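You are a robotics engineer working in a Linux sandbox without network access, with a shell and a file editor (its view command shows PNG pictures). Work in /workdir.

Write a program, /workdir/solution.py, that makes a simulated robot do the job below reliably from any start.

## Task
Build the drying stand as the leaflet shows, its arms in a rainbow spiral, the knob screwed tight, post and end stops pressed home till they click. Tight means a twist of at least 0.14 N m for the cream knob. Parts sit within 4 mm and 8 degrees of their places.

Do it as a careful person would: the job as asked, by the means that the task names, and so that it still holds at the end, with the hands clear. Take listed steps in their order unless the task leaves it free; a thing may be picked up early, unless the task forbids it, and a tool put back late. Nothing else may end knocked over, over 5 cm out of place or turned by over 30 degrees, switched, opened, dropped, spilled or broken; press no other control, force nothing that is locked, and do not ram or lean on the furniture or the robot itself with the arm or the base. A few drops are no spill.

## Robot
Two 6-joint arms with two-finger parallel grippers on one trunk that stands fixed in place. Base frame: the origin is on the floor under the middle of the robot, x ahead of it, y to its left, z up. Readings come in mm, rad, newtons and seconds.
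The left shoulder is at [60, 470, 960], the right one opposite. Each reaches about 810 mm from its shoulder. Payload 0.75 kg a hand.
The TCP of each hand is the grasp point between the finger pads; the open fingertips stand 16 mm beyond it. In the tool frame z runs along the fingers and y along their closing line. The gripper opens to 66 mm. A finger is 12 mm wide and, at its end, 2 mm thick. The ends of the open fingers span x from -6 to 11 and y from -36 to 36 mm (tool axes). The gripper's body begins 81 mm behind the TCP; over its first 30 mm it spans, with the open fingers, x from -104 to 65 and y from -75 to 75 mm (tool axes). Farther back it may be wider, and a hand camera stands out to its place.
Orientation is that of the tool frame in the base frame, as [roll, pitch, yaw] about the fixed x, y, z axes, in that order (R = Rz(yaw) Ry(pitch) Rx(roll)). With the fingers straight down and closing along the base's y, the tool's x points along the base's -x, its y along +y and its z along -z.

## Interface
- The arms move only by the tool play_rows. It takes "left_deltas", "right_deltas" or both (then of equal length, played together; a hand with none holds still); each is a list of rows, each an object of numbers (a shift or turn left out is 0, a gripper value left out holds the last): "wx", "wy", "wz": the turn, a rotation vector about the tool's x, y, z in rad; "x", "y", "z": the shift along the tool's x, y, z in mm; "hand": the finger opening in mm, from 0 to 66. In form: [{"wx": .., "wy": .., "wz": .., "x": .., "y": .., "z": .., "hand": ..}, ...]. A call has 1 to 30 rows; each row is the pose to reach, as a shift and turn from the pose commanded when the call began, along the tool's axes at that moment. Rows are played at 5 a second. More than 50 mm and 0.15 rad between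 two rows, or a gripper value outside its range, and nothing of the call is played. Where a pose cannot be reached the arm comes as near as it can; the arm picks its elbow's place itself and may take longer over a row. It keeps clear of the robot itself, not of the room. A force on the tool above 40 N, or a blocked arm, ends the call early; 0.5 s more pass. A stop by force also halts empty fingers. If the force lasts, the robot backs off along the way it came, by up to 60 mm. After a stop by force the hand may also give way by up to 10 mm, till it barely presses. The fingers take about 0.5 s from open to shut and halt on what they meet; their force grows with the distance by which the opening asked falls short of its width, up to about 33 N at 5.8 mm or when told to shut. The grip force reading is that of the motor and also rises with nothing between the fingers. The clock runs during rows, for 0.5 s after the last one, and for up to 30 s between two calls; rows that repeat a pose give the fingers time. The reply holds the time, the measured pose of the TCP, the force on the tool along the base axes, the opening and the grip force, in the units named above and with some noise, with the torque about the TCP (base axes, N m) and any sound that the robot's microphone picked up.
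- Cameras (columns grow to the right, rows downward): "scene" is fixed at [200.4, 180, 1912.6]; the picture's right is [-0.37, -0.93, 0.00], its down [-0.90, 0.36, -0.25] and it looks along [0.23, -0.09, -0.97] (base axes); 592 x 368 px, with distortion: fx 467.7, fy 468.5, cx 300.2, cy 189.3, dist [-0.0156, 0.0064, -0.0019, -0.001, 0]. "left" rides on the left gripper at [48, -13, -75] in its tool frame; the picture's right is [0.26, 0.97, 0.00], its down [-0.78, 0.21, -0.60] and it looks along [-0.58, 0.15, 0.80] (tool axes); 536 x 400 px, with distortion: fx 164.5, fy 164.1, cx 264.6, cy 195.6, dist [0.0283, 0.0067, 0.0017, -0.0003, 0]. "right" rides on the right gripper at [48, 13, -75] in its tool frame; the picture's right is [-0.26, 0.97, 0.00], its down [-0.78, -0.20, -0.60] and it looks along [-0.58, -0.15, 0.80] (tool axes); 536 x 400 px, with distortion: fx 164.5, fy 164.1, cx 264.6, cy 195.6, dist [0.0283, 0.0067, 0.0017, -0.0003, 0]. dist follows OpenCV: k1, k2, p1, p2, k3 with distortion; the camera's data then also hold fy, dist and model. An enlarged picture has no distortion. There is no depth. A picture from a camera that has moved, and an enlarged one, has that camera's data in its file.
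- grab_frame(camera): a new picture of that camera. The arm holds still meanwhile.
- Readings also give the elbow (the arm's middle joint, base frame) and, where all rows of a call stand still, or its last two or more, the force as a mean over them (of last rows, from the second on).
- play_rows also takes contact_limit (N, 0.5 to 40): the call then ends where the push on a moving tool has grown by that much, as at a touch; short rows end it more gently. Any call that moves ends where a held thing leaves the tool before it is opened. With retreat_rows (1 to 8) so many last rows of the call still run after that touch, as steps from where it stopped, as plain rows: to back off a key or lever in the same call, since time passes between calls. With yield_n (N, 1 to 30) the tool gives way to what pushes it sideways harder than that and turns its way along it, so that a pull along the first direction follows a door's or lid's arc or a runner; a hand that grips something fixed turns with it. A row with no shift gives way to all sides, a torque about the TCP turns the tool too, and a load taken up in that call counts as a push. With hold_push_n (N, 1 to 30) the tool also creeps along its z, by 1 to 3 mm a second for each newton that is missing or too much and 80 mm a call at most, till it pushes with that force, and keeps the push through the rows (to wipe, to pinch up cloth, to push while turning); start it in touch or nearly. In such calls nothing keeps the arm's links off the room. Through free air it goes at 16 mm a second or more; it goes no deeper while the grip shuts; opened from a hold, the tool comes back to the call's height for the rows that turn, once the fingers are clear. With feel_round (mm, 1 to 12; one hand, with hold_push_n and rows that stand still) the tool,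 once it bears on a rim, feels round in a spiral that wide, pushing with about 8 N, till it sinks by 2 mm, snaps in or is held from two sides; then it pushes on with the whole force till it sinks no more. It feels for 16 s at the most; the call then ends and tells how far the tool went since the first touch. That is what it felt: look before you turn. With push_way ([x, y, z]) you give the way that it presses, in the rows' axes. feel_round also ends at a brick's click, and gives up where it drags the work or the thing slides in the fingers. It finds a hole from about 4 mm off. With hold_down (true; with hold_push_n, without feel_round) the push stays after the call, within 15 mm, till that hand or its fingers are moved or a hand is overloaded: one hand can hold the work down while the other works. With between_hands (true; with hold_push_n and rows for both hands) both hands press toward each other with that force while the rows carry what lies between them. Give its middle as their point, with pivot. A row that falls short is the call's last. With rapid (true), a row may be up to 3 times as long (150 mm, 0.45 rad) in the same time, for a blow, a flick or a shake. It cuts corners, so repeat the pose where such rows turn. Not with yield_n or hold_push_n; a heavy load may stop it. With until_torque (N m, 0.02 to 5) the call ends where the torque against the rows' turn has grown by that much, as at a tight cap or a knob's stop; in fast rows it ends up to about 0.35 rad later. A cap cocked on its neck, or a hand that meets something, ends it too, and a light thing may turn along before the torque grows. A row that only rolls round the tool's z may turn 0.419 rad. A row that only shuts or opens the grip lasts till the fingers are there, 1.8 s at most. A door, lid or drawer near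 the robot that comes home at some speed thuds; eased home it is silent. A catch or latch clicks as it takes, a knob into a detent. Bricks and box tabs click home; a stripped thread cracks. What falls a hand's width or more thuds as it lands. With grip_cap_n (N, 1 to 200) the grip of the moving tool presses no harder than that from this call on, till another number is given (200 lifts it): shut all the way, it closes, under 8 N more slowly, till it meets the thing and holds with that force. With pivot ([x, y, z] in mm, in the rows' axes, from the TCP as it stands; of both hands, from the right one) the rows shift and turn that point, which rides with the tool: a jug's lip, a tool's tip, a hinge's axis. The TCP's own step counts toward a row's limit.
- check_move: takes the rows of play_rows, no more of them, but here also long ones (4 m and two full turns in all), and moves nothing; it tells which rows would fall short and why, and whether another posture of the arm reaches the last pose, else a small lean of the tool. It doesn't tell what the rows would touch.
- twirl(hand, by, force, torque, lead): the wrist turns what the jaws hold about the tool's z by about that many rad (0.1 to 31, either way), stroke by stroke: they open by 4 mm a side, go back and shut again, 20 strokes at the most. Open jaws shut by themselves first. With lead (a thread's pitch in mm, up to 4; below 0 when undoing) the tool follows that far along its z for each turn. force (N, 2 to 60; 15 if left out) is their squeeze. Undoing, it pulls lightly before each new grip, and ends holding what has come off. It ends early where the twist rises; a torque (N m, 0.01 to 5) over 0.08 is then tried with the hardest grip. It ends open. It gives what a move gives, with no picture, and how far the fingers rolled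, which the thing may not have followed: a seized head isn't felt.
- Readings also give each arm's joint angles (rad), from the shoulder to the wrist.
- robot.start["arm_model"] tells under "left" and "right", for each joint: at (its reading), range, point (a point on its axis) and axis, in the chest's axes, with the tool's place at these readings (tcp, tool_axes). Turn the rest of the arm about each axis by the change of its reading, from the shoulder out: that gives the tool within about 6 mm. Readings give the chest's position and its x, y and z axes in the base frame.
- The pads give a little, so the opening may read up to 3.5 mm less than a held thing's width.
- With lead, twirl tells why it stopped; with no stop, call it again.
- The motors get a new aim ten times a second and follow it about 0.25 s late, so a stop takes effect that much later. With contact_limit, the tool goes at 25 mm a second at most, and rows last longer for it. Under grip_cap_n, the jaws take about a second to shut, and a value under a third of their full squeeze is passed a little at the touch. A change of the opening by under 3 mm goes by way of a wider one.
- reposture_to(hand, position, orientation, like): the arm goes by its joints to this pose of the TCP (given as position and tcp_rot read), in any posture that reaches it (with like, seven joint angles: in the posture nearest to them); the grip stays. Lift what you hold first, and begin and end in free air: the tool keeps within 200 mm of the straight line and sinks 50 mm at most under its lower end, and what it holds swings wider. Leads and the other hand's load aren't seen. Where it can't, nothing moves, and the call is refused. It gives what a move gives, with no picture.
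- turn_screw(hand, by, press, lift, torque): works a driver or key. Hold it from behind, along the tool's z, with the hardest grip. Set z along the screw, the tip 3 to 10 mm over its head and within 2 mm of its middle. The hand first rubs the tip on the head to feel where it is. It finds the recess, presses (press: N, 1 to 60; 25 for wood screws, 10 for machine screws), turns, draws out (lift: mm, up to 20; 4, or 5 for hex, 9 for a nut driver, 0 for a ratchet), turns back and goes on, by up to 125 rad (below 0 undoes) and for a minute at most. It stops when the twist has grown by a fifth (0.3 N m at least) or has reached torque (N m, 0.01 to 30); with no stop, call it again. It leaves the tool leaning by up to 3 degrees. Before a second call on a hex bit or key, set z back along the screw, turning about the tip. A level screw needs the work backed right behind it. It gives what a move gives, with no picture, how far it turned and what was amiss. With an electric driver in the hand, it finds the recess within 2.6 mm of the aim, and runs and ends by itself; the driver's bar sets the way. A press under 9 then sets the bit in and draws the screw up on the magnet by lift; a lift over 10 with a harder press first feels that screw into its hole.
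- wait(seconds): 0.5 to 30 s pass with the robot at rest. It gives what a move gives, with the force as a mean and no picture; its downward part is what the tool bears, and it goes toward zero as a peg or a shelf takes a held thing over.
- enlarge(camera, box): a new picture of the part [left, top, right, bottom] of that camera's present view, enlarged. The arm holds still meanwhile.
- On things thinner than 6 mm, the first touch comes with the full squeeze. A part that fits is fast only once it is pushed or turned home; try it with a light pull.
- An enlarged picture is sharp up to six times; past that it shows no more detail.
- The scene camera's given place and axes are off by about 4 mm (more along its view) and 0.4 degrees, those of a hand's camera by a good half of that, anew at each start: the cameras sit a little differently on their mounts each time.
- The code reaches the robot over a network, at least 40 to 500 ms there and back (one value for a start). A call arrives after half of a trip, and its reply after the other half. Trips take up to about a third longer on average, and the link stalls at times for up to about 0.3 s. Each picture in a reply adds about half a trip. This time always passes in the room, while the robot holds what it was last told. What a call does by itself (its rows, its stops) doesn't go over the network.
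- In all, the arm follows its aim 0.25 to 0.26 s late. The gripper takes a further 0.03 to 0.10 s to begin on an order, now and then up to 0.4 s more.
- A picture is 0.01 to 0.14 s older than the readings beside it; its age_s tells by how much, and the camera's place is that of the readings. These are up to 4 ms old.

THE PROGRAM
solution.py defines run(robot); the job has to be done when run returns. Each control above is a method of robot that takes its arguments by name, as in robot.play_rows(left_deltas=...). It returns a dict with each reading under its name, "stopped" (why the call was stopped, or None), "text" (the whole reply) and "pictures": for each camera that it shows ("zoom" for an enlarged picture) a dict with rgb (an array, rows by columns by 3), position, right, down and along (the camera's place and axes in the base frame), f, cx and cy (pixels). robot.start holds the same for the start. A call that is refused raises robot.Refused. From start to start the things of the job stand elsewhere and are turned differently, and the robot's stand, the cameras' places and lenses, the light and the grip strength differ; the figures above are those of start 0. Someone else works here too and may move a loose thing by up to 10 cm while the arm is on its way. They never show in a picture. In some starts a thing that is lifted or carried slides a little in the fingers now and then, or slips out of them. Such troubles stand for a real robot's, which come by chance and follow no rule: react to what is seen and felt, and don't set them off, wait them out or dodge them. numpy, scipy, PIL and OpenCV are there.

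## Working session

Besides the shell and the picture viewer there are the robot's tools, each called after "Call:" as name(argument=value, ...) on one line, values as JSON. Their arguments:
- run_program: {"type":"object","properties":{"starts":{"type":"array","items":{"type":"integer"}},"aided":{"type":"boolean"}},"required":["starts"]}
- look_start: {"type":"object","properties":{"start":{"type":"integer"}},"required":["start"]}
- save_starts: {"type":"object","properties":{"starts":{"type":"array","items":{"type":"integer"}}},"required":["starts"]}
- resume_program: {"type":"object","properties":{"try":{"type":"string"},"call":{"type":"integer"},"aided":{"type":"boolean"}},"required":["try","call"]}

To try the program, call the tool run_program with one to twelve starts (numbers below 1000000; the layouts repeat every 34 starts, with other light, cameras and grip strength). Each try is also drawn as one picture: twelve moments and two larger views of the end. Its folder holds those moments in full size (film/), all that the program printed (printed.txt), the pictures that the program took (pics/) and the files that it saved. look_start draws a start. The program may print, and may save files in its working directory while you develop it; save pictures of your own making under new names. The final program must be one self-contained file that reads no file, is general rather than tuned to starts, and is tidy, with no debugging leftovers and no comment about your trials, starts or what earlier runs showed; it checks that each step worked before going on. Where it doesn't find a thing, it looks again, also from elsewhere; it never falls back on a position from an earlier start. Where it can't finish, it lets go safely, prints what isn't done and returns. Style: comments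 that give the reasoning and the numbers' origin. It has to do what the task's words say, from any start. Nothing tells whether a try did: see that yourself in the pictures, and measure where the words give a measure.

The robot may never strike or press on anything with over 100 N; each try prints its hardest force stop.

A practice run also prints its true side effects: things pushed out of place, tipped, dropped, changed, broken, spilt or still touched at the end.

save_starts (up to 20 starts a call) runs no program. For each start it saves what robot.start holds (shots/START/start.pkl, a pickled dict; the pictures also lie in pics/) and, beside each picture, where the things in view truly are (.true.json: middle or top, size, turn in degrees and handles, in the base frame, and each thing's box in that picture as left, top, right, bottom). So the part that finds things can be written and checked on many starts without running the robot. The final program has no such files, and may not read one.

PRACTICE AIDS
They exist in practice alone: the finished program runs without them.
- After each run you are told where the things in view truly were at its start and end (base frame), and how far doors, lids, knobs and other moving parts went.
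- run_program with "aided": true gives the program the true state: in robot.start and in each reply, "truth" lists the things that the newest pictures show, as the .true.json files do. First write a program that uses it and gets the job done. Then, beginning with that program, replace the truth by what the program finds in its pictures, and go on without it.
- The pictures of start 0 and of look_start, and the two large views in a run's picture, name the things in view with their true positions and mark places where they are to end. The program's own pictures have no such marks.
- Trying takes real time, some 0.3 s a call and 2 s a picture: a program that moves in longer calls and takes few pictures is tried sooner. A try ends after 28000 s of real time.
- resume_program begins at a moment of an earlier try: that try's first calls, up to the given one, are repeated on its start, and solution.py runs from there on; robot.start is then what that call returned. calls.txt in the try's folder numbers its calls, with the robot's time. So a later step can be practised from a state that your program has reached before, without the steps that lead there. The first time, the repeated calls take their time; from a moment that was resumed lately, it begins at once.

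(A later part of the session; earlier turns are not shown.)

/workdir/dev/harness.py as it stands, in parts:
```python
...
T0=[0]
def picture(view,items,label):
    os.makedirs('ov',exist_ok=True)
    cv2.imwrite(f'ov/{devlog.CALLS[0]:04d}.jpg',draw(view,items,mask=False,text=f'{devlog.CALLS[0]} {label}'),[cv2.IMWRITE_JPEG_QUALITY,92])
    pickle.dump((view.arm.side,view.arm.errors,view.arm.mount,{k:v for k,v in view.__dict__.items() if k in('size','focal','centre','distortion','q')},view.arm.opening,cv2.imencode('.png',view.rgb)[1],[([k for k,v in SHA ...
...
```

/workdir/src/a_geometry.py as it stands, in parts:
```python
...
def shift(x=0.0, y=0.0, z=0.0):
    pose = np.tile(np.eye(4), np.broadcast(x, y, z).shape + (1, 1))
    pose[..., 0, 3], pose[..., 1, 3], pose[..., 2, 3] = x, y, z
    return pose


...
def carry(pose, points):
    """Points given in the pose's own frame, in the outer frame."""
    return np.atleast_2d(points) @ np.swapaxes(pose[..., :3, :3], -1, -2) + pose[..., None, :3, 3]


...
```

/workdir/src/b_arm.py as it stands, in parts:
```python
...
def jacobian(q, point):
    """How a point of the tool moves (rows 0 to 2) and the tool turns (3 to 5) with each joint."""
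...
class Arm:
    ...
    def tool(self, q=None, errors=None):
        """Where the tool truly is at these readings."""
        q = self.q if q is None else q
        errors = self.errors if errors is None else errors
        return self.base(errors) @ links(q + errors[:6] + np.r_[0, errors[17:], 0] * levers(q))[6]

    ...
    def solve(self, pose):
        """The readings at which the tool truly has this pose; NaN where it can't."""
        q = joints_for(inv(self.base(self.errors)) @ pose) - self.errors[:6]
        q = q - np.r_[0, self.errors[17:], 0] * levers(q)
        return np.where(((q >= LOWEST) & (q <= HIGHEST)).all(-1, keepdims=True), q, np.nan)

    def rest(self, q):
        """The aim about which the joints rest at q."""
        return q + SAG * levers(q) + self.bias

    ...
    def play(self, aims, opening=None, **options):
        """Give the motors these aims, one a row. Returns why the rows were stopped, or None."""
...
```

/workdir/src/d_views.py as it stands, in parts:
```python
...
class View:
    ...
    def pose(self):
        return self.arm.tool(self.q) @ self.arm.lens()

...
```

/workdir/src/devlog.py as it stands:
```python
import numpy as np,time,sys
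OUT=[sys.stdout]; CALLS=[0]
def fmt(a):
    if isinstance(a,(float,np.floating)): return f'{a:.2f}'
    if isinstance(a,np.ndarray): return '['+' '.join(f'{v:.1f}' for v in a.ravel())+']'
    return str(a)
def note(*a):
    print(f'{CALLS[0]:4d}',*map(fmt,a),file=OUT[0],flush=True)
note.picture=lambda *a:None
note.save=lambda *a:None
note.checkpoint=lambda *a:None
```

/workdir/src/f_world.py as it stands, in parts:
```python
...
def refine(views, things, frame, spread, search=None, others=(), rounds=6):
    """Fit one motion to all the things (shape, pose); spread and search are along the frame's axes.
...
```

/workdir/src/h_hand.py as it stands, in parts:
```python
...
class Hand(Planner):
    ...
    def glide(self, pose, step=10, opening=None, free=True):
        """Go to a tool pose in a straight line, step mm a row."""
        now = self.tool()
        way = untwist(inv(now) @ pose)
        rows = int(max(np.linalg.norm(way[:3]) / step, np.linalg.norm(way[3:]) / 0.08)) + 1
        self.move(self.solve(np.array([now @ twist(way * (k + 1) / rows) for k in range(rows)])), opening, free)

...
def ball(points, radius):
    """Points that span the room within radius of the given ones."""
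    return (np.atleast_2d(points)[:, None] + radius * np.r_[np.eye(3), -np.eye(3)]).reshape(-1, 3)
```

View /tmp/a.png

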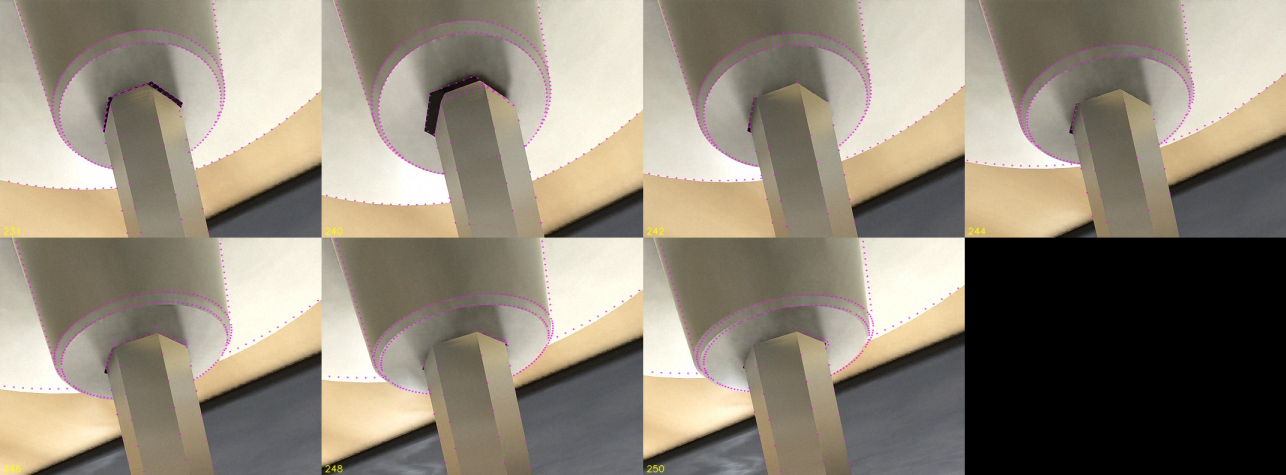

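```bash
cd /workdir/dev; cat > script.py <<'E'
from harness import *
def script(job):
    P=job.parts; R=job.right; rng=np.random.default_rng(0)
    R.glide(shift(z=25)@R.tool())
    def step(d,rows=2):
        q=R.q.copy(); R.play([R.aim+np.array(d)/1000]*rows); note('step',np.array(d,float),'dq',(R.q-q)*1000,'lag',(R.aim-R.rest(R.q))*1000)
    step([0]*6); step([0]*6,10)
    for j in (4,3):
        for s in (2,2,2,2,2,2,-2,-2,-2,-2,-2,-2,-2,6,6,-6,-6):
            step(np.eye(6)[j]*s)
    for j in (0,1,2):
        for s in (3,3,3,3,3,3,3,3,-3,-3,-3,-3,-3,-3,-3,-3,-3,-3):
            step(np.eye(6)[j]*s)
E
```

```text
(no output)
```

Call:
resume_program(try="019_start0", call=223)

```text
start 0: the program ran to its end; ended at 415 s after 91 calls; force stops 0; side effects: stand post is still touched; picture: runs/021_start0/film.png
truly, at the start (base frame, mm): cream stand foot middle [545.0, 40.0, 756.0], turned -90.0 degrees; white drip dish middle [549.0, 419.0, 745.0], turned 91.0 degrees; white sleeve middle [566.0, 222.0, 766.0], turned -96.0 degrees; red stand arm middle [445.0, -230.0, 747.0], turned -90.0 degrees; orange stand arm middle [371.0, 400.0, 747.0], turned 90.0 degrees; yellow stand arm middle [510.0, -230.0, 747.0], turned -90.0 degrees; green stand arm middle [458.0, 178.0, 747.0], turned -179.0 degrees; blue stand arm middle [374.0, -164.0, 747.0], turned -86.0 degrees; purple stand arm middle [445.0, 310.0, 747.0], turned 90.0 degrees; steel collar middle [581.0, -85.0, 740.0], turned -52.0 degrees; steel post middle [380.0, 33.0, 755.0], turned 176.0 degrees; white end stop middle [585.0, -160.0, 746.0], turned -90.0 degrees; white end stop middle [585.0, -210.0, 746.0], turned -90.0 degrees; white end stop middle [585.0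, -260.0, 746.0], turned -90.0 degrees; white end stop middle [645.0, -160.0, 746.0], turned -90.0 degrees; white end stop middle [645.0, -210.0, 746.0], turned -90.0 degrees
truly, at the end (base frame, mm): cream stand foot middle [467.0, -511.0, 750.0], turned -106.0 degrees; white drip dish middle [549.0, 419.0, 745.0], turned 91.0 degrees; white sleeve middle [566.0, 222.0, 766.0], turned -96.0 degrees; red stand arm middle [413.0, -654.0, 741.0], turned 1.0 degrees; orange stand arm middle [371.0, 400.0, 747.0], turned 90.0 degrees; yellow stand arm middle [585.0, -608.0, 741.0], turned 61.0 degrees; green stand arm middle [458.0, 178.0, 747.0], turned -179.0 degrees; blue stand arm middle [374.0, -164.0, 747.0], turned -86.0 degrees; purple stand arm middle [445.0, 310.0, 747.0], turned 90.0 degrees; steel collar middle [581.0, -85.0, 740.0], turned -52.0 degrees; steel post middle [469.0, -512.0, 914.0], turned 74.0 degrees; white end stop middle [585.0, -160.0, 746.0], turned -90.0 degrees; white end stop middle [585.0, -210.0, 746.0], turned -90.0 degrees; white end stop middle [585.0, -260.0, 746.0], turned -90.0 degrees; white end stop middle [645.0, -160.0, 746.0], turned -90.0 degrees; white end stop middle [645.0, -210.0, 746.0], turned -90.0 degrees
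```

```bash
cd /workdir/dev; ./lg 021 206 999 'move' | sed 's/-0\.0/0/g; s/0\.0/0/g; s/step //' | head -100
```

```text
 223 RESUMED /workdir/dev/ck/019_start0_223.npy 0.20
 225 [0 0 0 0 0 0] dq [0.1 -0.5 -0.5 -0.1 0.4 0.9] lag [0.4 -8.4 -9.8 -1.9 4.1 3.6]
 226 [0 0 0 0 0 0] dq [0.1 -0.4 -2.1 -1.5 2.2 0.4] lag [0.3 -8.0 -7.7 -0.4 1.9 3.2]
 227 [0 0 0 0 2.0 0] dq [0.4 -2.0 1.3 -0.1 -2.6 1.3] lag [-0.1 -6.0 -9.0 -0.3 6.6 1.8]
 228 [0 0 0 0 2.0 0] dq [0.2 0.6 -1.6 -1.3 1.6 0.2] lag [-0.3 -6.5 -7.4 0.9 6.9 1.6]
 229 [0 0 0 0 2.0 0] dq [-0.4 -1.1 0.7 1.2 -1.2 -1.1] lag [0.1 -5.5 -8.1 -0.3 10.2 2.7]
 230 [0 0 0 0 2.0 0] dq [0.6 0 -3.0 -1.9 13.3 3.5] lag [-0.5 -5.5 -5.1 1.6 -1.2 -0.8]
 231 [0 0 0 0 2.0 0] dq [-0.2 -1.3 1.4 0.5 -3.6 -0.7] lag [-0.3 -4.1 -6.5 1.1 4.4 -0.1]
 232 [0 0 0 0 2.0 0] dq [0.2 -0.3 0.2 0.1 -0.1 0.2] lag [-0.5 -3.8 -6.7 1.0 6.4 -0.3]
 233 [0 0 0 0 -2.0 0] dq [0 0 0 0 0 0] lag [-0.5 -3.8 -6.7 1.0 4.4 -0.3]
 234 [0 0 0 0 -2.0 0] dq [0 -0.2 0 0 0.1 0.2] lag [-0.5 -3.6 -6.7 1.0 2.3 -0.5]
 235 [0 0 0 0 -2.0 0] dq [0 -0.4 0.2 0.1 -0.1 -0.9] lag [-0.5 -3.2 -6.9 0.9 0.4 0.4]
 236 [0 0 0 0 -2.0 0] dq [0 0 0 0 0 0] lag [-0.5 -3.2 -6.9 0.9 -1.6 0.4]
 237 [0 0 0 0 -2.0 0] dq [0.1 0 -0.4 0 0.1 0.4] lag [-0.6 -3.2 -6.5 0.9 -3.7 -0.1]
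 238 [0 0 0 0 -2.0 0] dq [-0.6 0.5 -1.4 -0.3 0.5 -0.9] lag [0 -3.6 -5.0 1.2 -6.2 0.9]
 239 [0 0 0 0 -2.0 0] dq [-0.2 0.5 -0.7 -1.1 -9.1 0] lag [0.2 -4.1 -4.4 2.4 0.8 0.9]
 240 [0 0 0 0 6.0 0] dq [0.9 -1.1 0 -0.9 4.2 1.5] lag [-0.8 -3.1 -4.4 3.2 2.6 -0.6]
 241 [0 0 0 0 6.0 0] dq [-0.9 -1.0 -0.2 -0.8 11.5 -1.0] lag [0.2 -2.1 -4.2 4.1 -2.9 0.4]
 242 [0 0 0 0 -6.0 0] dq [0.4 1.1 -1.8 2.0 -7.8 0.5] lag [-0.2 -3.1 -2.4 2.1 -1.2 -0.1]
 243 [0 0 0 0 -6.0 0] dq [0 -0.4 0.2 0.1 -0.1 -0.9] lag [-0.2 -2.8 -2.6 2.0 -7.0 0.8]
 244 [0 0 0 2.0 0 0] dq [0.3 -1.0 0.7 -0.2 -7.1 0.6] lag [-0.5 -1.8 -3.3 4.1 0.1 0.3]
 245 [0 0 0 2.0 0 0] dq [0.3 0.4 -0.8 0.1 0 0.4] lag [-0.7 -2.2 -2.5 6.1 0 -0.2]
 246 [0 0 0 2.0 0 0] dq [-0.1 -1.0 1.4 1.4 -1.6 -0.7] lag [-0.7 -1.2 -3.9 6.6 1.6 0.5]
 247 [0 0 0 2.0 0 0] dq [-0.1 0.6 -0.8 0 1.5 -0.4] lag [-0.5 -1.8 -3.0 8.6 0.1 0.9]
 248 [0 0 0 2.0 0 0] dq [0.1 0 -0.4 0 0.1 0.4] lag [-0.6 -1.8 -2.6 10.6 0 0.5]
 249 [0 0 0 2.0 0 0] dq [-0.5 -0.3 1.0 7.1 -1.7 1.2] lag [-0.1 -1.5 -3.6 5.6 1.7 -0.7]
 250 [0 0 0 -2.0 0 0] dq [0.3 0.8 -2.0 -1.2 1.7 0.4] lag [-0.4 -2.3 -1.6 4.8 0.1 -1.1]
 251 [0 0 0 -2.0 0 0] dq [0 0 0 0 0 0] lag [-0.4 -2.3 -1.6 2.8 0.1 -1.1]
 252 [0 0 0 -2.0 0 0] dq [0.2 -1.1 0.9 -1.4 -1.4 0.6] lag [-0.7 -1.3 -2.5 2.2 1.5 -1.6]
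 253 [0 0 0 -2.0 0 0] dq [0 -0.2 0 0 0.1 0.2] lag [-0.7 -1.0 -2.4 0.3 1.3 -1.9]
 254 [0 0 0 -2.0 0 0] dq [-0.1 -0.2 0.4 0 0 -0.2] lag [-0.5 -0.8 -2.8 -1.7 1.4 -1.7]
 255 [0 0 0 -2.0 0 0] dq [0 0 0 0 0 0] lag [-0.5 -0.8 -2.8 -3.7 1.4 -1.7]
 256 [0 0 0 -2.0 0 0] dq [0.1 -0.8 1.0 -6.7 2.5 -0.7] lag [-0.6 -0.1 -3.9 1.0 -1.2 -0.9]
 257 [0 0 0 6.0 0 0] dq [0 -0.2 0 0 0.1 0.2] lag [-0.6 0.2 -3.8 7.0 -1.3 -1.2]
 258 [0 0 0 6.0 0 0] dq [0.4 0.8 -2.0 4.9 1.1 1.1] lag [-1.0 -0.6 -1.8 8.1 -2.4 -2.3]
 259 [0 0 0 -6.0 0 0] dq [-0.1 0.6 -0.7 -1.3 1.4 -0.7] lag [-0.9 -1.2 -1.1 3.4 -3.8 -1.6]
 260 [0 0 0 -6.0 0 0] dq [-0.2 0.1 -0.2 -0.1 0.2 0] lag [-0.7 -1.3 -0.8 -2.5 -4.0 -1.6]
 261 [3.0 0 0 0 0 0] dq [0 0 0 0 0 0] lag [2.3 -1.3 -0.8 -2.5 -4.0 -1.6]
 262 [3.0 0 0 0 0 0] dq [0.5 -1.8 2.1 -3.3 -2.5 0.2] lag [4.8 0.4 -2.9 0.8 -1.4 -1.9]
 263 [3.0 0 0 0 0 0] dq [0.9 0.6 -1.2 -0.8 1.0 0.1] lag [6.9 -0.2 -1.7 1.5 -2.4 -2.0]
 264 [3.0 0 0 0 0 0] dq [4.1 0.2 0.5 -0.4 0.2 -1.0] lag [5.8 -0.4 -2.2 1.9 -2.6 -1.0]
 265 [3.0 0 0 0 0 0] dq [4.1 0.2 -0.9 0 0.3 0.6] lag [4.7 -0.6 -1.3 2.0 -2.9 -1.6]
 266 [3.0 0 0 0 0 0] dq [0.8 -0.6 1.2 0.8 -1.0 -1.2] lag [6.9 0 -2.5 1.2 -1.9 -0.4]
 267 [3.0 0 0 0 0 0] dq [3.6 -0.3 0.3 -0.4 -1.0 0.4] lag [6.3 0.3 -2.8 1.6 -0.8 -0.8]
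 268 [3.0 0 0 0 0 0] dq [4.0 0.7 -2.1 -1.6 0.7 1.1] lag [5.2 -0.4 -0.7 3.2 -1.5 -1.9]
 269 [-3.0 0 0 0 0 0] dq [0.1 -1.8 2.3 0.1 -3.2 -0.3] lag [2.1 1.4 -3.0 3.2 1.7 -1.5]
 270 [-3.0 0 0 0 0 0] dq [0 1.9 -2.5 -1.2 2.9 -0.3] lag [-0.9 -0.5 -0.5 4.4 -1.2 -1.2]
 271 [-3.0 0 0 0 0 0] dq [-0.3 -0.1 0.2 -0.2 0.2 -0.2] lag [-3.6 -0.4 -0.7 4.6 -1.4 -1.0]
 272 [-3.0 0 0 0 0 0] dq [0 -0.9 1.1 -0.1 -2.9 -0.1] lag [-6.6 0.5 -1.8 4.7 1.5 -0.9]
 273 [-3.0 0 0 0 0 0] dq [-1.0 0.4 -1.2 -0.8 1.1 0.3] lag [-8.6 0.1 -0.6 5.4 0.4 -1.3]
 274 [-3.0 0 0 0 0 0] dq [-2.7 0.4 -0.8 -1.2 1.4 0.2] lag [-8.9 -0.3 0.2 6.6 -0.9 -1.4]
 275 [-3.0 0 0 0 0 0] dq [-3.2 -0.3 -0.1 -0.1 3.2 0.2] lag [-8.7 0 0.3 6.7 -4.1 -1.7]
 276 [-3.0 0 0 0 0 0] dq [-4.2 0.5 -1.0 -0.4 -3.9 0.5] lag [-7.5 -0.4 1.3 7.0 -0.2 -2.2]
 277 [-3.0 0 0 0 0 0] dq [-4.1 0.2 -0.7 -1.5 0.3 0.2] lag [-6.5 -0.7 2.0 8.5 -0.4 -2.4]
 278 [-3.0 0 0 0 0 0] dq [-0.8 -0.2 1.0 1.1 1.5 -1.4] lag [-8.6 -0.5 1.0 7.4 -1.9 -1.0]
 279 [0 3.0 0 0 0 0] dq [-0.4 0 -0.5 -0.3 0.5 0.3] lag [-8.2 2.5 1.5 7.7 -2.4 -1.3]
 280 [0 3.0 0 0 0 0] dq [-3.2 -0.8 1.8 1.5 1.1 -0.7] lag [-5.1 6.3 -0.3 6.2 -3.5 -0.5]
 281 [0 3.0 0 0 0 0] dq [0 0 0 0 0 0] lag [-5.1 9.3 -0.3 6.2 -3.5 -0.5]
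 282 [0 3.0 0 0 0 0] dq [0.9 4.5 -1.3 -0.8 -0.1 0.9] lag [-5.9 7.8 1.0 7.0 -3.4 -1.5]
 283 [0 3.0 0 0 0 0] dq [-0.3 1.6 0.4 2.9 -0.7 -1.4] lag [-5.7 9.2 0.6 4.1 -2.7 -0.1]
 284 [0 3.0 0 0 0 0] dq [-0.6 2.6 0.5 1.1 -2.2 -4.6] lag [-5.0 9.6 0.2 3.0 -0.5 4.6]
 285 [0 3.0 0 0 0 0] dq [0.2 2.5 0.1 0.9 -0.3 0.2] lag [-5.3 10.1 0.1 2.1 -0.2 4.3]
 286 [0 3.0 0 0 0 0] dq [0 3.6 1.4 0.1 -1.6 0.2] lag [-5.3 9.4 -1.3 2.0 1.4 4.1]
 287 [0 -3.0 0 0 0 0] dq [0.1 0.7 -1.4 -1.5 1.7 0.9] lag [-5.4 5.7 0.1 3.4 -0.4 3.2]
 288 [0 -3.0 0 0 0 0] dq [0 0.9 -1.2 -0.5 0.7 2.8] lag [-5.3 1.8 1.3 3.9 -1.1 0.4]
 289 [0 -3.0 0 0 0 0] dq [-0.5 -1.1 2.2 1.9 -2.2 2.9] lag [-4.8 -0.1 -1.0 1.9 1.1 -2.5]
 290 [0 -3.0 0 0 0 0] dq [0 0.2 -0.4 -0.2 0.4 1.7] lag [-4.8 -3.3 -0.6 2.2 0.7 -4.2]
 291 [0 -3.0 0 0 0 0] dq [0 0 -0.7 -1.6 0.4 1.0] lag [-4.8 -6.3 0.1 3.7 0.2 -5.2]
 292 [0 -3.0 0 0 0 0] dq [-0.8 -0.5 0 -2.5 2.7 -0.5] lag [-4.0 -8.8 0.1 6.2 -2.5 -4.7]
 293 [0 -3.0 0 0 0 0] dq [-0.2 -0.2 -1.0 -0.1 0.4 -0.5] lag [-3.9 -11.5 1.1 6.3 -2.9 -4.1]
 294 [0 -3.0 0 0 0 0] dq [0.3 -1.0 -0.2 -1.5 -0.9 1.5] lag [-4.1 -13.6 1.3 7.9 -1.9 -5.6]
 295 [0 -3.0 0 0 0 0] dq [0.1 -1.4 0.4 0.8 -0.6 -0.7] lag [-4.3 -15.2 0.9 7.1 -1.3 -4.9]
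 296 [0 -3.0 0 0 0 0] dq [-0.6 -6.0 1.1 1.3 -3.0 0.1] lag [-3.7 -12.1 -0.2 5.8 1.7 -5.0]
 297 [0 0 3.0 0 0 0] dq [-0.2 -1.1 -0.1 -0.2 0.6 0] lag [-3.5 -11.0 2.9 6.0 1.1 -5.0]
 298 [0 0 3.0 0 0 0] dq [0.3 -1.0 1.1 0.8 -2.4 -0.1] lag [-3.7 -10 4.9 5.2 3.5 -5.0]
 299 [0 0 3.0 0 0 0] dq [0 0.4 1.0 1.4 5.5 -2.6] lag [-3.7 -10.4 6.9 3.8 -2.0 -2.4]
 300 [0 0 3.0 0 0 0] dq [0.2 0.4 -0.8 -1.3 1.6 0.6] lag [-3.9 -10.8 10.7 5.1 -3.5 -3.0]
 301 [0 0 3.0 0 0 0] dq [-0.3 -1.0 7.0 1.6 -1.9 -1.0] lag [-3.6 -9.9 6.6 3.5 -1.6 -2.0]
 302 [0 0 3.0 0 0 0] dq [-0.2 -0.1 4.0 -1.2 -1.3 -0.7] lag [-3.4 -9.9 5.6 4.8 -0.3 -1.3]
 303 [0 0 3.0 0 0 0] dq [0.2 -1.2 3.8 0.8 -1.5 0.8] lag [-3.6 -8.7 4.8 3.9 1.2 -2.1]
 304 [0 0 3.0 0 0 0] dq [0.1 0.3 1.1 -1.2 5.4 0.9] lag [-3.7 -9.0 6.7 5.1 -4.2 -3.0]
 305 [0 0 -3.0 0 0 0] dq [-0.3 0.4 -0.7 -0.3 -2.7 -0.3] lag [-3.4 -9.5 4.4 5.4 -1.6 -2.8]
 306 [0 0 -3.0 0 0 0] dq [0 -0.2 0 0 0.1 0.2] lag [-3.4 -9.2 1.4 5.4 -1.7 -3.0]
 307 [0 0 -3.0 0 0 0] dq [-0.5 -1.1 2.6 1.4 -1.9 -1.7] lag [-3.0 -8.1 -4.2 4.1 0.2 -1.3]
 308 [0 0 -3.0 0 0 0] dq [0.6 -1.2 -2.3 -0.3 1.5 3.8] lag [-3.6 -6.9 -4.9 4.4 -1.3 -5.1]
 309 [0 0 -3.0 0 0 0] dq [-0.1 0.3 -2.0 -0.2 0.6 -0.1] lag [-3.5 -7.2 -5.9 4.5 -1.9 -5.0]
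 310 [0 0 -3.0 0 0 0] dq [-0.5 0.5 -7.0 -0.1 0.4 0.3] lag [-2.9 -7.6 -1.8 4.6 -2.2 -5.3]
 311 [0 0 -3.0 0 0 0] dq [0.5 -1.1 -3.5 0.7 -0.9 0.4] lag [-3.4 -6.5 -1.3 4.0 -1.3 -5.7]
 312 [0 0 -3.0 0 0 0] dq [-0.8 1.0 -2.1 -0.1 -4.1 -3.9] lag [-2.6 -7.5 -2.2 4.1 2.8 -1.8]
 313 [0 0 -3.0 0 0 0] dq [0.2 0.1 -1.6 -1.4 1.9 0.6] lag [-2.8 -7.6 -3.6 5.4 0.9 -2.5]
 314 [0 0 -3.0 0 0 0] dq [0.5 -1.7 -3.2 0.1 1.4 0.8] lag [-3.3 -5.9 -3.4 5.4 -0.5 -3.3]
 314 END real 56 clock 415.10
```

```bash
cd /workdir/dev; cat > script.py <<'E'
from harness import *
def script(job):
    P=job.parts; R=job.right; foot=P['foot']; r=job.robot
    R.glide(shift(z=5)@R.tool()); top=foot.pose@shift(z=40); tip=R.grip[:3,3]
    def step(d,rows=2):
        q=R.q.copy(); R.play([R.aim+np.array(d)/1000]*rows); L=r.last
        v=R.picture(ball(top[:3,3],26)); v.screens.append((SHAPES['post'],R.grip))
        m,s,_=refine([v],[(foot.shape,foot.pose)],top,[2,2,.01,1e-4,1e-4,1e-3],[1.5,1.5,0,0,0,0])
        T=R.tool(v.q)
        note(d[4],d[1],np.round(np.delete(L['right_joint angles'],2)*1000).astype(int).tolist(),L['right_position'],L['right_tcp_rot'],'q',R.q*1000,'vq',(v.q-R.q)*1000,'tip',np.round(carry(T,tip)[0]-top[:3,3],2).tolist(),'true',np.round(carry(T,tip)[0]-(m@top)[:3,3],2).tolist())
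    step([0]*6); step([0]*6);step([0]*6)
    for s in (2,2,2,2,2,2,-2,-2,-2,-2,-2,-2,-2,-2): step([0,0,0,0,s,0])
    for s in (-4,-4,-4,-4,-4,-4,-4,-4): step([0,s,0,0,0,0])
E
```

```text
(no output)
```

Call:
resume_program(try="019_start0", call=223)

```text
start 0: the program ran to its end; ended at 352 s after 51 calls; force stops 0; side effects: stand post is still touched; picture: runs/022_start0/film.png
truly, at the start (base frame, mm): cream stand foot middle [545.0, 40.0, 756.0], turned -90.0 degrees; white drip dish middle [549.0, 419.0, 745.0], turned 91.0 degrees; white sleeve middle [566.0, 222.0, 766.0], turned -96.0 degrees; red stand arm middle [445.0, -230.0, 747.0], turned -90.0 degrees; orange stand arm middle [371.0, 400.0, 747.0], turned 90.0 degrees; yellow stand arm middle [510.0, -230.0, 747.0], turned -90.0 degrees; green stand arm middle [458.0, 178.0, 747.0], turned -179.0 degrees; blue stand arm middle [374.0, -164.0, 747.0], turned -86.0 degrees; purple stand arm middle [445.0, 310.0, 747.0], turned 90.0 degrees; steel collar middle [581.0, -85.0, 740.0], turned -52.0 degrees; steel post middle [380.0, 33.0, 755.0], turned 176.0 degrees; white end stop middle [585.0, -160.0, 746.0], turned -90.0 degrees; white end stop middle [585.0, -210.0, 746.0], turned -90.0 degrees; white end stop middle [585.0, -260.0, 746.0], turned -90.0 degrees; white end stop middle [645.0, -160.0, 746.0], turned -90.0 degrees; white end stop middle [645.0, -210.0, 746.0], turned -90.0 degrees
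truly, at the end (base frame, mm): cream stand foot middle [467.0, -511.0, 750.0], turned -106.0 degrees; white drip dish middle [549.0, 419.0, 745.0], turned 91.0 degrees; white sleeve middle [566.0, 222.0, 766.0], turned -96.0 degrees; red stand arm middle [413.0, -654.0, 741.0], turned 1.0 degrees; orange stand arm middle [371.0, 400.0, 747.0], turned 90.0 degrees; yellow stand arm middle [585.0, -608.0, 741.0], turned 61.0 degrees; green stand arm middle [458.0, 178.0, 747.0], turned -179.0 degrees; blue stand arm middle [374.0, -164.0, 747.0], turned -86.0 degrees; purple stand arm middle [445.0, 310.0, 747.0], turned 90.0 degrees; steel collar middle [581.0, -85.0, 740.0], turned -52.0 degrees; steel post middle [468.0, -510.0, 900.0], turned 75.0 degrees; white end stop middle [585.0, -160.0, 746.0], turned -90.0 degrees; white end stop middle [585.0, -210.0, 746.0], turned -90.0 degrees; white end stop middle [585.0, -260.0, 746.0], turned -90.0 degrees; white end stop middle [645.0, -160.0, 746.0], turned -90.0 degrees; white end stop middle [645.0, -210.0, 746.0], turned -90.0 degrees
```

```bash
cd /workdir/dev; W=260 ./lg 022 206 999 'move' | sed 's/-0\.0 /0 /g; s/,//g' | head -100
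```

```text
 223 RESUMED /workdir/dev/ck/019_start0_223.npy 0.20
 226 0 0 [-553 579 1808 1051 1339 -2361] [472.4 -526.5 860.6] [3.099 1.049 -1.946] q [-553.7 577.4 1809.3 1050.8 1340.1 -2361.6] vq [-1.6 -2.3 2.9 0.0 2.3 1.5] tip [-1.15 -1.44 13.17] true [-1.23 -1.14 13.17]
 228 0 0 [-553 578 1808 1051 1339 -2361] [472.4 -526.5 860.7] [3.099 1.049 -1.946] q [-553.7 577.2 1809.3 1050.7 1340.2 -2361.4] vq [-1.6 -2.6 3.0 -0.1 2.4 1.4] tip [-1.14 -1.45 13.36] true [-1.21 -1.14 13.36]
 230 0 0 [-553 578 1808 1051 1340 -2361] [472.4 -526.5 860.9] [3.099 1.049 -1.946] q [-553.7 576.7 1809.3 1050.6 1340.5 -2360.9] vq [-1.6 -2.6 3.0 -0.1 2.3 1.1] tip [-1.14 -1.46 13.55] true [-1.22 -1.19 13.55]
 232 2 0 [-553 576 1808 1049 1340 -2361] [472.4 -526.6 861.8] [3.101 1.049 -1.943] q [-553.8 574.9 1808.5 1049.5 1342.2 -2360.1] vq [-1.5 -4.3 5.2 0.5 1.3 0.9] tip [-1.31 -1.41 14.62] true [-1.25 -1.5 14.6]
 234 2 0 [-553 572 1810 1049 1340 -2360] [472.2 -526.6 863.0] [3.105 1.049 -1.941] q [-554.3 570.7 1811.3 1050.6 1341.6 -2360.3] vq [-0.7 -2.5 2.6 -0.5 2.7 2.5] tip [-1.16 -1.34 15.62] true [-1.29 -1.36 15.6]
 236 2 0 [-553 571 1810 1049 1340 -2360] [472.1 -526.5 863.1] [3.103 1.049 -1.941] q [-554.0 571.0 1810.1 1049.1 1343.2 -2359.2] vq [-1.1 -3.2 4.0 0.8 1.2 1.5] tip [-1.28 -1.33 15.72] true [-1.42 -1.31 15.7]
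 238 2 0 [-553 571 1810 1049 1344 -2360] [471.7 -526.1 863.5] [3.1 1.051 -1.942] q [-554.0 570.7 1810.6 1049.1 1346.1 -2358.8] vq [-1.3 -3.7 5.3 1.1 0.7 0.8] tip [-1.94 -0.73 16.1] true [-1.93 -0.67 16.09]
 240 2 0 [-553 571 1812 1049 1344 -2360] [471.4 -525.8 863.4] [3.1 1.051 -1.944] q [-553.9 569.2 1814.0 1050.8 1343.9 -2359.9] vq [-1.3 -2.4 2.7 -0.4 2.9 1.8] tip [-2.19 -0.49 16.03] true [-2.2 -0.41 16.02]
 242 2 0 [-553 571 1812 1049 1344 -2360] [471.3 -525.7 863.4] [3.1 1.051 -1.944] q [-553.8 568.9 1814.7 1050.9 1343.7 -2360.1] vq [-1.3 -2.5 2.6 -0.5 3.3 2.1] tip [-2.31 -0.38 16.14] true [-2.32 -0.35 16.13]
 244 -2 0 [-553 571 1812 1049 1344 -2360] [471.3 -525.6 863.5] [3.098 1.05 -1.944] q [-553.2 569.0 1813.2 1048.9 1344.7 -2358.1] vq [-2.1 -2.8 4.4 1.5 2.4 0.0] tip [-2.41 -0.37 16.15] true [-2.39 -0.2 16.14]
 246 -2 0 [-553 571 1813 1049 1344 -2360] [471.2 -525.6 863.6] [3.098 1.05 -1.944] q [-553.3 568.6 1813.6 1048.8 1344.8 -2358.1] vq [-1.8 -2.6 4.2 1.7 2.4 0.2] tip [-2.42 -0.26 16.26] true [-2.49 -0.16 16.25]
 248 -2 0 [-553 569 1813 1049 1344 -2360] [471.1 -525.5 863.7] [3.098 1.05 -1.944] q [-553.2 568.0 1814.2 1048.9 1344.7 -2358.2] vq [-1.8 -2.4 4.0 1.8 3.1 0.0] tip [-2.56 -0.11 16.41] true [-2.55 -0.04 16.4]
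 250 -2 0 [-553 569 1813 1049 1346 -2360] [471.2 -525.5 863.8] [3.098 1.05 -1.944] q [-553.1 568.0 1813.8 1048.9 1344.8 -2357.7] vq [-2.1 -2.3 3.8 1.7 3.2 -0.2] tip [-2.43 -0.21 16.52] true [-2.48 -0.09 16.51]
 252 -2 0 [-553 569 1812 1049 1344 -2360] [471.3 -525.6 863.9] [3.1 1.05 -1.942] q [-553.2 567.9 1813.4 1048.9 1344.9 -2358.4] vq [-2.0 -2.5 4.0 1.7 2.6 0.4] tip [-2.28 -0.37 16.57] true [-2.32 -0.28 16.56]
 254 -2 0 [-553 569 1812 1049 1344 -2360] [471.4 -525.7 863.9] [3.102 1.051 -1.943] q [-553.8 567.4 1815.3 1051.6 1343.3 -2360.0] vq [-1.3 -2.2 1.7 -1.5 4.1 2.0] tip [-2.18 -0.5 16.63] true [-2.26 -0.44 16.61]
 256 -2 0 [-553 569 1812 1049 1344 -2360] [471.4 -526.0 864.1] [3.102 1.051 -1.941] q [-554.2 568.1 1813.0 1049.7 1345.6 -2359.4] vq [-0.5 -2.8 2.3 0.1 2.2 2.8] tip [-1.77 -0.64 16.89] true [-2.16 -0.7 16.86]
 258 -2 0 [-553 569 1812 1049 1344 -2360] [471.5 -526.1 864.2] [3.103 1.051 -1.939] q [-554.2 568.5 1811.7 1048.9 1346.5 -2359.4] vq [-0.6 -3.2 3.2 0.8 1.3 2.7] tip [-1.64 -0.76 16.98] true [-2.01 -0.82 16.95]
 260 0 -4 [-553 569 1812 1049 1339 -2360] [472.5 -526.9 863.5] [3.108 1.047 -1.939] q [-554.2 568.9 1810.7 1049.6 1340.4 -2359.0] vq [-0.5 -4.1 5.3 0.7 1.6 1.2] tip [-1.04 -1.45 16.27] true [-1.12 -1.63 16.25]
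 262 0 -4 [-553 569 1810 1049 1339 -2360] [472.5 -526.9 863.6] [3.109 1.046 -1.937] q [-553.9 568.6 1810.1 1048.3 1340.4 -2358.7] vq [-0.6 -3.9 5.6 1.6 1.4 0.9] tip [-0.96 -1.48 16.33] true [-1.1 -1.7 16.31]
 264 0 -4 [-553 567 1810 1049 1339 -2360] [472.4 -526.9 864.5] [3.112 1.046 -1.934] q [-554.0 566.0 1810.8 1048.1 1341.1 -2358.7] vq [-1.1 -3.3 4.1 0.9 1.9 1.4] tip [-0.79 -1.94 17.19] true [-0.82 -1.89 17.17]
 266 0 -4 [-553 564 1810 1049 1339 -2360] [472.5 -526.8 865.5] [3.117 1.046 -1.93] q [-553.8 563.0 1812.0 1049.0 1340.8 -2359.2] vq [-0.9 -2.8 3.8 0.7 1.5 0.9] tip [-0.41 -1.92 17.97] true [-0.39 -2.03 17.96]
 268 0 -4 [-553 560 1810 1049 1340 -2360] [472.9 -527.0 867.0] [3.124 1.045 -1.923] q [-553.6 559.6 1810.8 1048.1 1341.5 -2358.5] vq [-1.4 -3.2 4.2 1.0 2.5 0.8] tip [0.04 -2.3 19.66] true [0.06 -2.26 19.64]
 270 0 -4 [-553 553 1810 1049 1340 -2360] [473.4 -527.3 869.7] [3.138 1.044 -1.911] q [-553.7 552.5 1811.2 1048.5 1341.6 -2359.0] vq [-1.1 -2.9 3.4 0.8 2.3 1.5] tip [1.2 -2.87 22.25] true [1.12 -2.82 22.24]
 272 0 -4 [-553 553 1810 1049 1340 -2360] [473.4 -527.3 869.9] [3.14 1.044 -1.911] q [-553.9 551.2 1812.9 1049.9 1340.1 -2359.8] vq [-0.9 -2.1 1.8 -0.6 3.9 2.2] tip [1.22 -2.88 22.45] true [1.11 -2.91 22.44]
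 274 0 -4 [-553 548 1810 1049 1340 -2360] [473.6 -527.4 871.7] [-3.134 1.044 -1.902] q [-554.0 546.9 1813.0 1050.0 1341.3 -2360.8] vq [-1.2 -2.6 1.6 -1.2 3.2 3.0] tip [1.79 -3.45 24.27] true [1.82 -3.36 24.26]
 274 END real 30 clock 352.30
```

```bash
cd /workdir/dev; cat > script.py <<'E'
from harness import *
def script(job):
    P=job.parts; R=job.right; foot=P['foot']; rng=np.random.default_rng(1)
    R.glide(shift(z=15)@R.tool()); tip=R.grip[:3,3]; home=carry(R.tool(),tip)[0]
    for back,shape in ((0.02,[1,1,.5,0,0]),(0.03,[1,1,.66,.33,0,0]),(0.03,[1,1,.5,.15,0,0])):
      for k in range(4):
        goal=home+rng.uniform(-3,3,3)
        J=jacobian(R.q,tip)[:3,:3]; down=np.linalg.solve(J,[0,0,-1]); way=np.sign(down)*[0,1,1]+[1,0,0]
        miss=lambda:goal-carry(R.tool(),tip)[0]
        aim=R.aim.copy(); aim[:3]=(R.rest(R.q)[:3]+way*FRICTION[:3]); out=[]
        for h in range(4):
            aim[:3]+=np.linalg.solve(J,miss())
            d=np.r_[-way*(back+FRICTION[:3]),0,0,0]
            R.play([aim+d*s for s in shape]); out.append(miss())
        goal=goal-[0,0,4]; aim[:3]+=4*down; R.play([aim]*2); out.append(miss())
        note(back,len(shape),down*1000,*out)
E
```

```text
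(no output)
```

Call:
resume_program(try="019_start0", call=223)

```text
start 0: the program ran to its end; ended at 419 s after 61 calls; force stops 0; side effects: stand post is still touched; picture: runs/023_start0/film.png
truly, at the start (base frame, mm): cream stand foot middle [545.0, 40.0, 756.0], turned -90.0 degrees; white drip dish middle [549.0, 419.0, 745.0], turned 91.0 degrees; white sleeve middle [566.0, 222.0, 766.0], turned -96.0 degrees; red stand arm middle [445.0, -230.0, 747.0], turned -90.0 degrees; orange stand arm middle [371.0, 400.0, 747.0], turned 90.0 degrees; yellow stand arm middle [510.0, -230.0, 747.0], turned -90.0 degrees; green stand arm middle [458.0, 178.0, 747.0], turned -179.0 degrees; blue stand arm middle [374.0, -164.0, 747.0], turned -86.0 degrees; purple stand arm middle [445.0, 310.0, 747.0], turned 90.0 degrees; steel collar middle [581.0, -85.0, 740.0], turned -52.0 degrees; steel post middle [380.0, 33.0, 755.0], turned 176.0 degrees; white end stop middle [585.0, -160.0, 746.0], turned -90.0 degrees; white end stop middle [585.0, -210.0, 746.0], turned -90.0 degrees; white end stop middle [585.0, -260.0, 746.0], turned -90.0 degrees; white end stop middle [645.0, -160.0, 746.0], turned -90.0 degrees; white end stop middle [645.0, -210.0, 746.0], turned -90.0 degrees
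truly, at the end (base frame, mm): cream stand foot middle [467.0, -511.0, 750.0], turned -106.0 degrees; white drip dish middle [549.0, 419.0, 745.0], turned 91.0 degrees; white sleeve middle [566.0, 222.0, 766.0], turned -96.0 degrees; red stand arm middle [413.0, -654.0, 741.0], turned 1.0 degrees; orange stand arm middle [371.0, 400.0, 747.0], turned 90.0 degrees; yellow stand arm middle [585.0, -608.0, 741.0], turned 61.0 degrees; green stand arm middle [458.0, 178.0, 747.0], turned -179.0 degrees; blue stand arm middle [374.0, -164.0, 747.0], turned -86.0 degrees; purple stand arm middle [445.0, 310.0, 747.0], turned 90.0 degrees; steel collar middle [581.0, -85.0, 740.0], turned -52.0 degrees; steel post middle [467.0, -507.0, 899.0], turned 75.0 degrees; white end stop middle [585.0, -160.0, 746.0], turned -90.0 degrees; white end stop middle [585.0, -210.0, 746.0], turned -90.0 degrees; white end stop middle [585.0, -260.0, 746.0], turned -90.0 degrees; white end stop middle [645.0, -160.0, 746.0], turned -90.0 degrees; white end stop middle [645.0, -210.0, 746.0], turned -90.0 degrees
```

```bash
cd /workdir/dev; W=260 ./lg 023 206 999 'move' | sed 's/-0\.0 /0 /g; s/,//g' | head -100
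```

```text
 223 RESUMED /workdir/dev/ck/019_start0_223.npy 0.20
 229 0.02 5 [0 3.3 -1.4] [0.7 0.2 -0.7] [1.3 -0.3 -0.8] [-1.5 1.1 0.3] [1.1 -0.3 0.4] [1.3 -0.5 -0.2]
 234 0.02 5 [0 3.3 -1.4] [-0.5 -0.7 -0.6] [1.4 0 0.4] [-0.1 -0.2 0.8] [0.7 0.2 -0.7] [-0.1 0.2 -0.2]
 239 0.02 5 [0.0 3.2 -1.4] [1.4 -0.5 1.1] [-2.2 -0.1 -0.3] [0.9 0.9 -1.8] [1.6 0.1 0.2] [0.5 0.5 0.8]
 244 0.02 5 [0.0 3.3 -1.4] [1.2 0.0 0.4] [-0.5 1.1 -0.8] [0.4 -1.3 0.3] [-0.9 1.9 0.0] [-1.4 0.8 -0.6]
 249 0.03 6 [0 3.3 -1.4] [1.4 0.1 -2.1] [-1.0 -0.3 0.7] [1.6 0.1 1.0] [-1.9 0.7 -0.9] [-2.1 0.0 -1.3]
 254 0.03 6 [0 3.3 -1.4] [-0.6 0.0 -2.5] [-1.0 0.9 0.3] [1.4 0.5 1.0] [-0.8 -0.4 -0.1] [0.4 -1.3 1.2]
 259 0.03 6 [0 3.3 -1.4] [-0.5 0.1 -1.4] [0.8 -0.9 0.3] [-0.5 1.3 -0.1] [0.4 0.4 1.5] [0.6 0.4 -0.4]
 264 0.03 6 [0 3.3 -1.4] [0.4 0.4 0.8] [-0.3 0.1 -0.7] [-0.6 0.4 -0.7] [0.2 -0.7 0.7] [1.0 -1.1 -0.5]
 269 0.03 6 [0 3.3 -1.4] [-1.3 0.6 0.1] [1.2 -0.9 -1.6] [0.2 1.3 2.2] [-0.4 -1.5 -0.2] [-0.7 -1.8 0.3]
 274 0.03 6 [0.0 3.2 -1.4] [0.6 -0.4 0.4] [-0.7 0.5 0.1] [-0.6 0.3 -0.3] [2.0 -1.3 -0.6] [0.6 -0.3 -1.3]
 279 0.03 6 [0 3.3 -1.4] [0.2 0.7 0.2] [0.1 0.1 1.1] [0.2 0.9 -0.7] [-1.6 -0.4 -1.1] [-0.8 -1.3 -0.7]
 284 0.03 6 [0 3.3 -1.4] [0.8 -0.6 -1.7] [-2.4 0 0.4] [0.9 1.2 1.3] [1.2 -0.1 -0.7] [1.6 -0.9 -1.1]
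 284 END real 60 clock 419.30
```

```bash
cd /workdir/dev; cat > script.py <<'E'
from harness import *
def script(job):
    P=job.parts; R=job.right; foot=P['foot']; rng=np.random.default_rng(1)
    R.glide(shift(z=15)@R.tool()); tip=R.grip[:3,3]; home=carry(R.tool(),tip)[0]; T0=R.tool()
    for mode in (0,1):
      for k in range(7):
        off=rng.uniform(-3,3,3); goal=home+off
        R.glide(shift(z=12)@T0); R.glide(shift(*off)@T0,5)
        J=jacobian(R.q,tip)[:3,:3]; down=np.linalg.solve(J,[0,0,-1])
        miss=lambda:goal-carry(R.tool(),tip)[0]
        out=[miss()]
        for h in range(7):
            m=miss()
            if np.hypot(*m[:2])<.5 and abs(m[2])<1.5: break
            if abs(m[2])<1.5 and mode:
                step=np.r_[np.linalg.solve(J[:2][:,[0,2]],m[:2])]; step=np.array([step[0],0,step[1]])
            else: step=np.linalg.solve(J,m)
            way=np.sign(step)*(np.abs(step)>.0009); lag=(R.aim-R.rest(R.q))[:3]
            lead=np.where(way==0,lag*.7,way*np.maximum(FRICTION[:3]*.8,way*lag)+step*.8)
            R.play([R.aim+np.r_[lead-lag,0,0,0]]*2); out.append(miss())
        goal=goal-[0,0,4]; lag=(R.aim-R.rest(R.q))[:3]; way=np.sign(np.round(down,4))
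        R.play([R.aim+np.r_[np.where(way==0,0,way*np.maximum(FRICTION[:3],way*lag)-lag)+4*down,0,0,0]]*2)
        note(mode,*out,'down',miss())
E
```

```text
(no output)
```

Call:
resume_program(try="019_start0", call=223)

```text
start 0: the program ran to its end; ended at 413 s after 83 calls; force stops 0; side effects: stand post is still touched; picture: runs/024_start0/film.png
truly, at the start (base frame, mm): cream stand foot middle [545.0, 40.0, 756.0], turned -90.0 degrees; white drip dish middle [549.0, 419.0, 745.0], turned 91.0 degrees; white sleeve middle [566.0, 222.0, 766.0], turned -96.0 degrees; red stand arm middle [445.0, -230.0, 747.0], turned -90.0 degrees; orange stand arm middle [371.0, 400.0, 747.0], turned 90.0 degrees; yellow stand arm middle [510.0, -230.0, 747.0], turned -90.0 degrees; green stand arm middle [458.0, 178.0, 747.0], turned -179.0 degrees; blue stand arm middle [374.0, -164.0, 747.0], turned -86.0 degrees; purple stand arm middle [445.0, 310.0, 747.0], turned 90.0 degrees; steel collar middle [581.0, -85.0, 740.0], turned -52.0 degrees; steel post middle [380.0, 33.0, 755.0], turned 176.0 degrees; white end stop middle [585.0, -160.0, 746.0], turned -90.0 degrees; white end stop middle [585.0, -210.0, 746.0], turned -90.0 degrees; white end stop middle [585.0, -260.0, 746.0], turned -90.0 degrees; white end stop middle [645.0, -160.0, 746.0], turned -90.0 degrees; white end stop middle [645.0, -210.0, 746.0], turned -90.0 degrees
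truly, at the end (base frame, mm): cream stand foot middle [467.0, -511.0, 750.0], turned -106.0 degrees; white drip dish middle [549.0, 419.0, 745.0], turned 91.0 degrees; white sleeve middle [566.0, 222.0, 766.0], turned -96.0 degrees; red stand arm middle [413.0, -654.0, 741.0], turned 1.0 degrees; orange stand arm middle [371.0, 400.0, 747.0], turned 90.0 degrees; yellow stand arm middle [585.0, -608.0, 741.0], turned 61.0 degrees; green stand arm middle [458.0, 178.0, 747.0], turned -179.0 degrees; blue stand arm middle [374.0, -164.0, 747.0], turned -86.0 degrees; purple stand arm middle [445.0, 310.0, 747.0], turned 90.0 degrees; steel collar middle [581.0, -85.0, 740.0], turned -52.0 degrees; steel post middle [465.0, -509.0, 899.0], turned 75.0 degrees; white end stop middle [585.0, -160.0, 746.0], turned -90.0 degrees; white end stop middle [585.0, -210.0, 746.0], turned -90.0 degrees; white end stop middle [585.0, -260.0, 746.0], turned -90.0 degrees; white end stop middle [645.0, -160.0, 746.0], turned -90.0 degrees; white end stop middle [645.0, -210.0, 746.0], turned -90.0 degrees
```

```bash
cd /workdir/dev; W=260 ./lg 024 206 999 'move' | sed 's/-0\.0 /0 /g; s/,//g' | head -100
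```

```text
 223 RESUMED /workdir/dev/ck/019_start0_223.npy 0.20
 229 0 [0.6 1.3 -1.0] [1.2 -0.6 1.6] [0.4 -0.1 0.8] down [0.5 -0.3 -1.9]
 234 0 [-0.3 -2.3 -0.9] [-1.4 -0.2 -0.6] [-0.3 -0.2 0.8] down [0.9 0.4 1.2]
 238 0 [0.7 -0.2 -0.7] [0.0 -0.1 -0.4] down [-1.0 0.4 0.3]
 246 0 [0.7 -1.9 -0.4] [-1.4 -0.4 -0.6] [-0.6 0.4 0.7] [0.4 0.6 1.0] [0.3 0.9 0.6] [0.0 -0.5 0.4] down [-0.2 -0.8 -2.0]
 254 0 [0.7 -0.3 -0.9] [-0.9 1.0 -0.7] [0.8 -0.7 1.2] [0.7 -0.2 0.2] [1.2 -0.5 -0.1] [0.4 0.3 -0.3] down [0.1 0.2 -1.9]
 259 0 [-0.4 -0.8 -1.2] [-0.2 -1.1 0.8] [0.5 0.2 0.7] down [1.3 0.6 -0.3]
 263 0 [0.0 -0.6 -0.6] [0 -0.2 1.0] down [-0.7 0.2 -0.5]
 268 1 [0.8 -1.4 0.1] [0.9 -1.1 0.4] [-0.4 0 -0.2] down [0.4 -0.9 -1.1]
 274 1 [-0.4 0.6 -0.2] [-0.6 0.3 -0.3] [0.5 -0.4 0.2] [0.4 -0.1 0.4] down [0.5 -0.2 -0.0]
 278 1 [-0.8 -0.8 -0.6] [0.2 0.2 0.1] down [-0.4 0.6 -2.7]
 286 1 [0.1 -0.9 -2.4] [-0.6 -0.1 -0.4] [-1.3 1.2 0.4] [1.3 -0.4 1.8] [0.6 -0.4 1.0] [0.4 -0.1 1.0] down [-0.4 0.6 -1.6]
 294 1 [-0.2 1.2 -2.3] [-1.0 1.0 -1.0] [-1.6 1.0 -1.0] [-1.3 0.7 -1.1] [0.6 0 0.5] [-0.1 0.2 0.2] down [-1.5 1.0 -2.3]
 298 1 [-1.4 -0.8 -1.6] [0.1 -0.2 -0.6] down [-0.7 0 -1.1]
 306 1 [-1.6 0.1 -1.2] [-0.3 -0.7 -0.6] [-0.7 0.3 -0.8] [-0.6 0.2 -0.8] [-0.5 0.2 -0.8] [0.1 0.2 -0.1] down [-0.9 0.9 -1.3]
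 306 END real 57 clock 412.80
```

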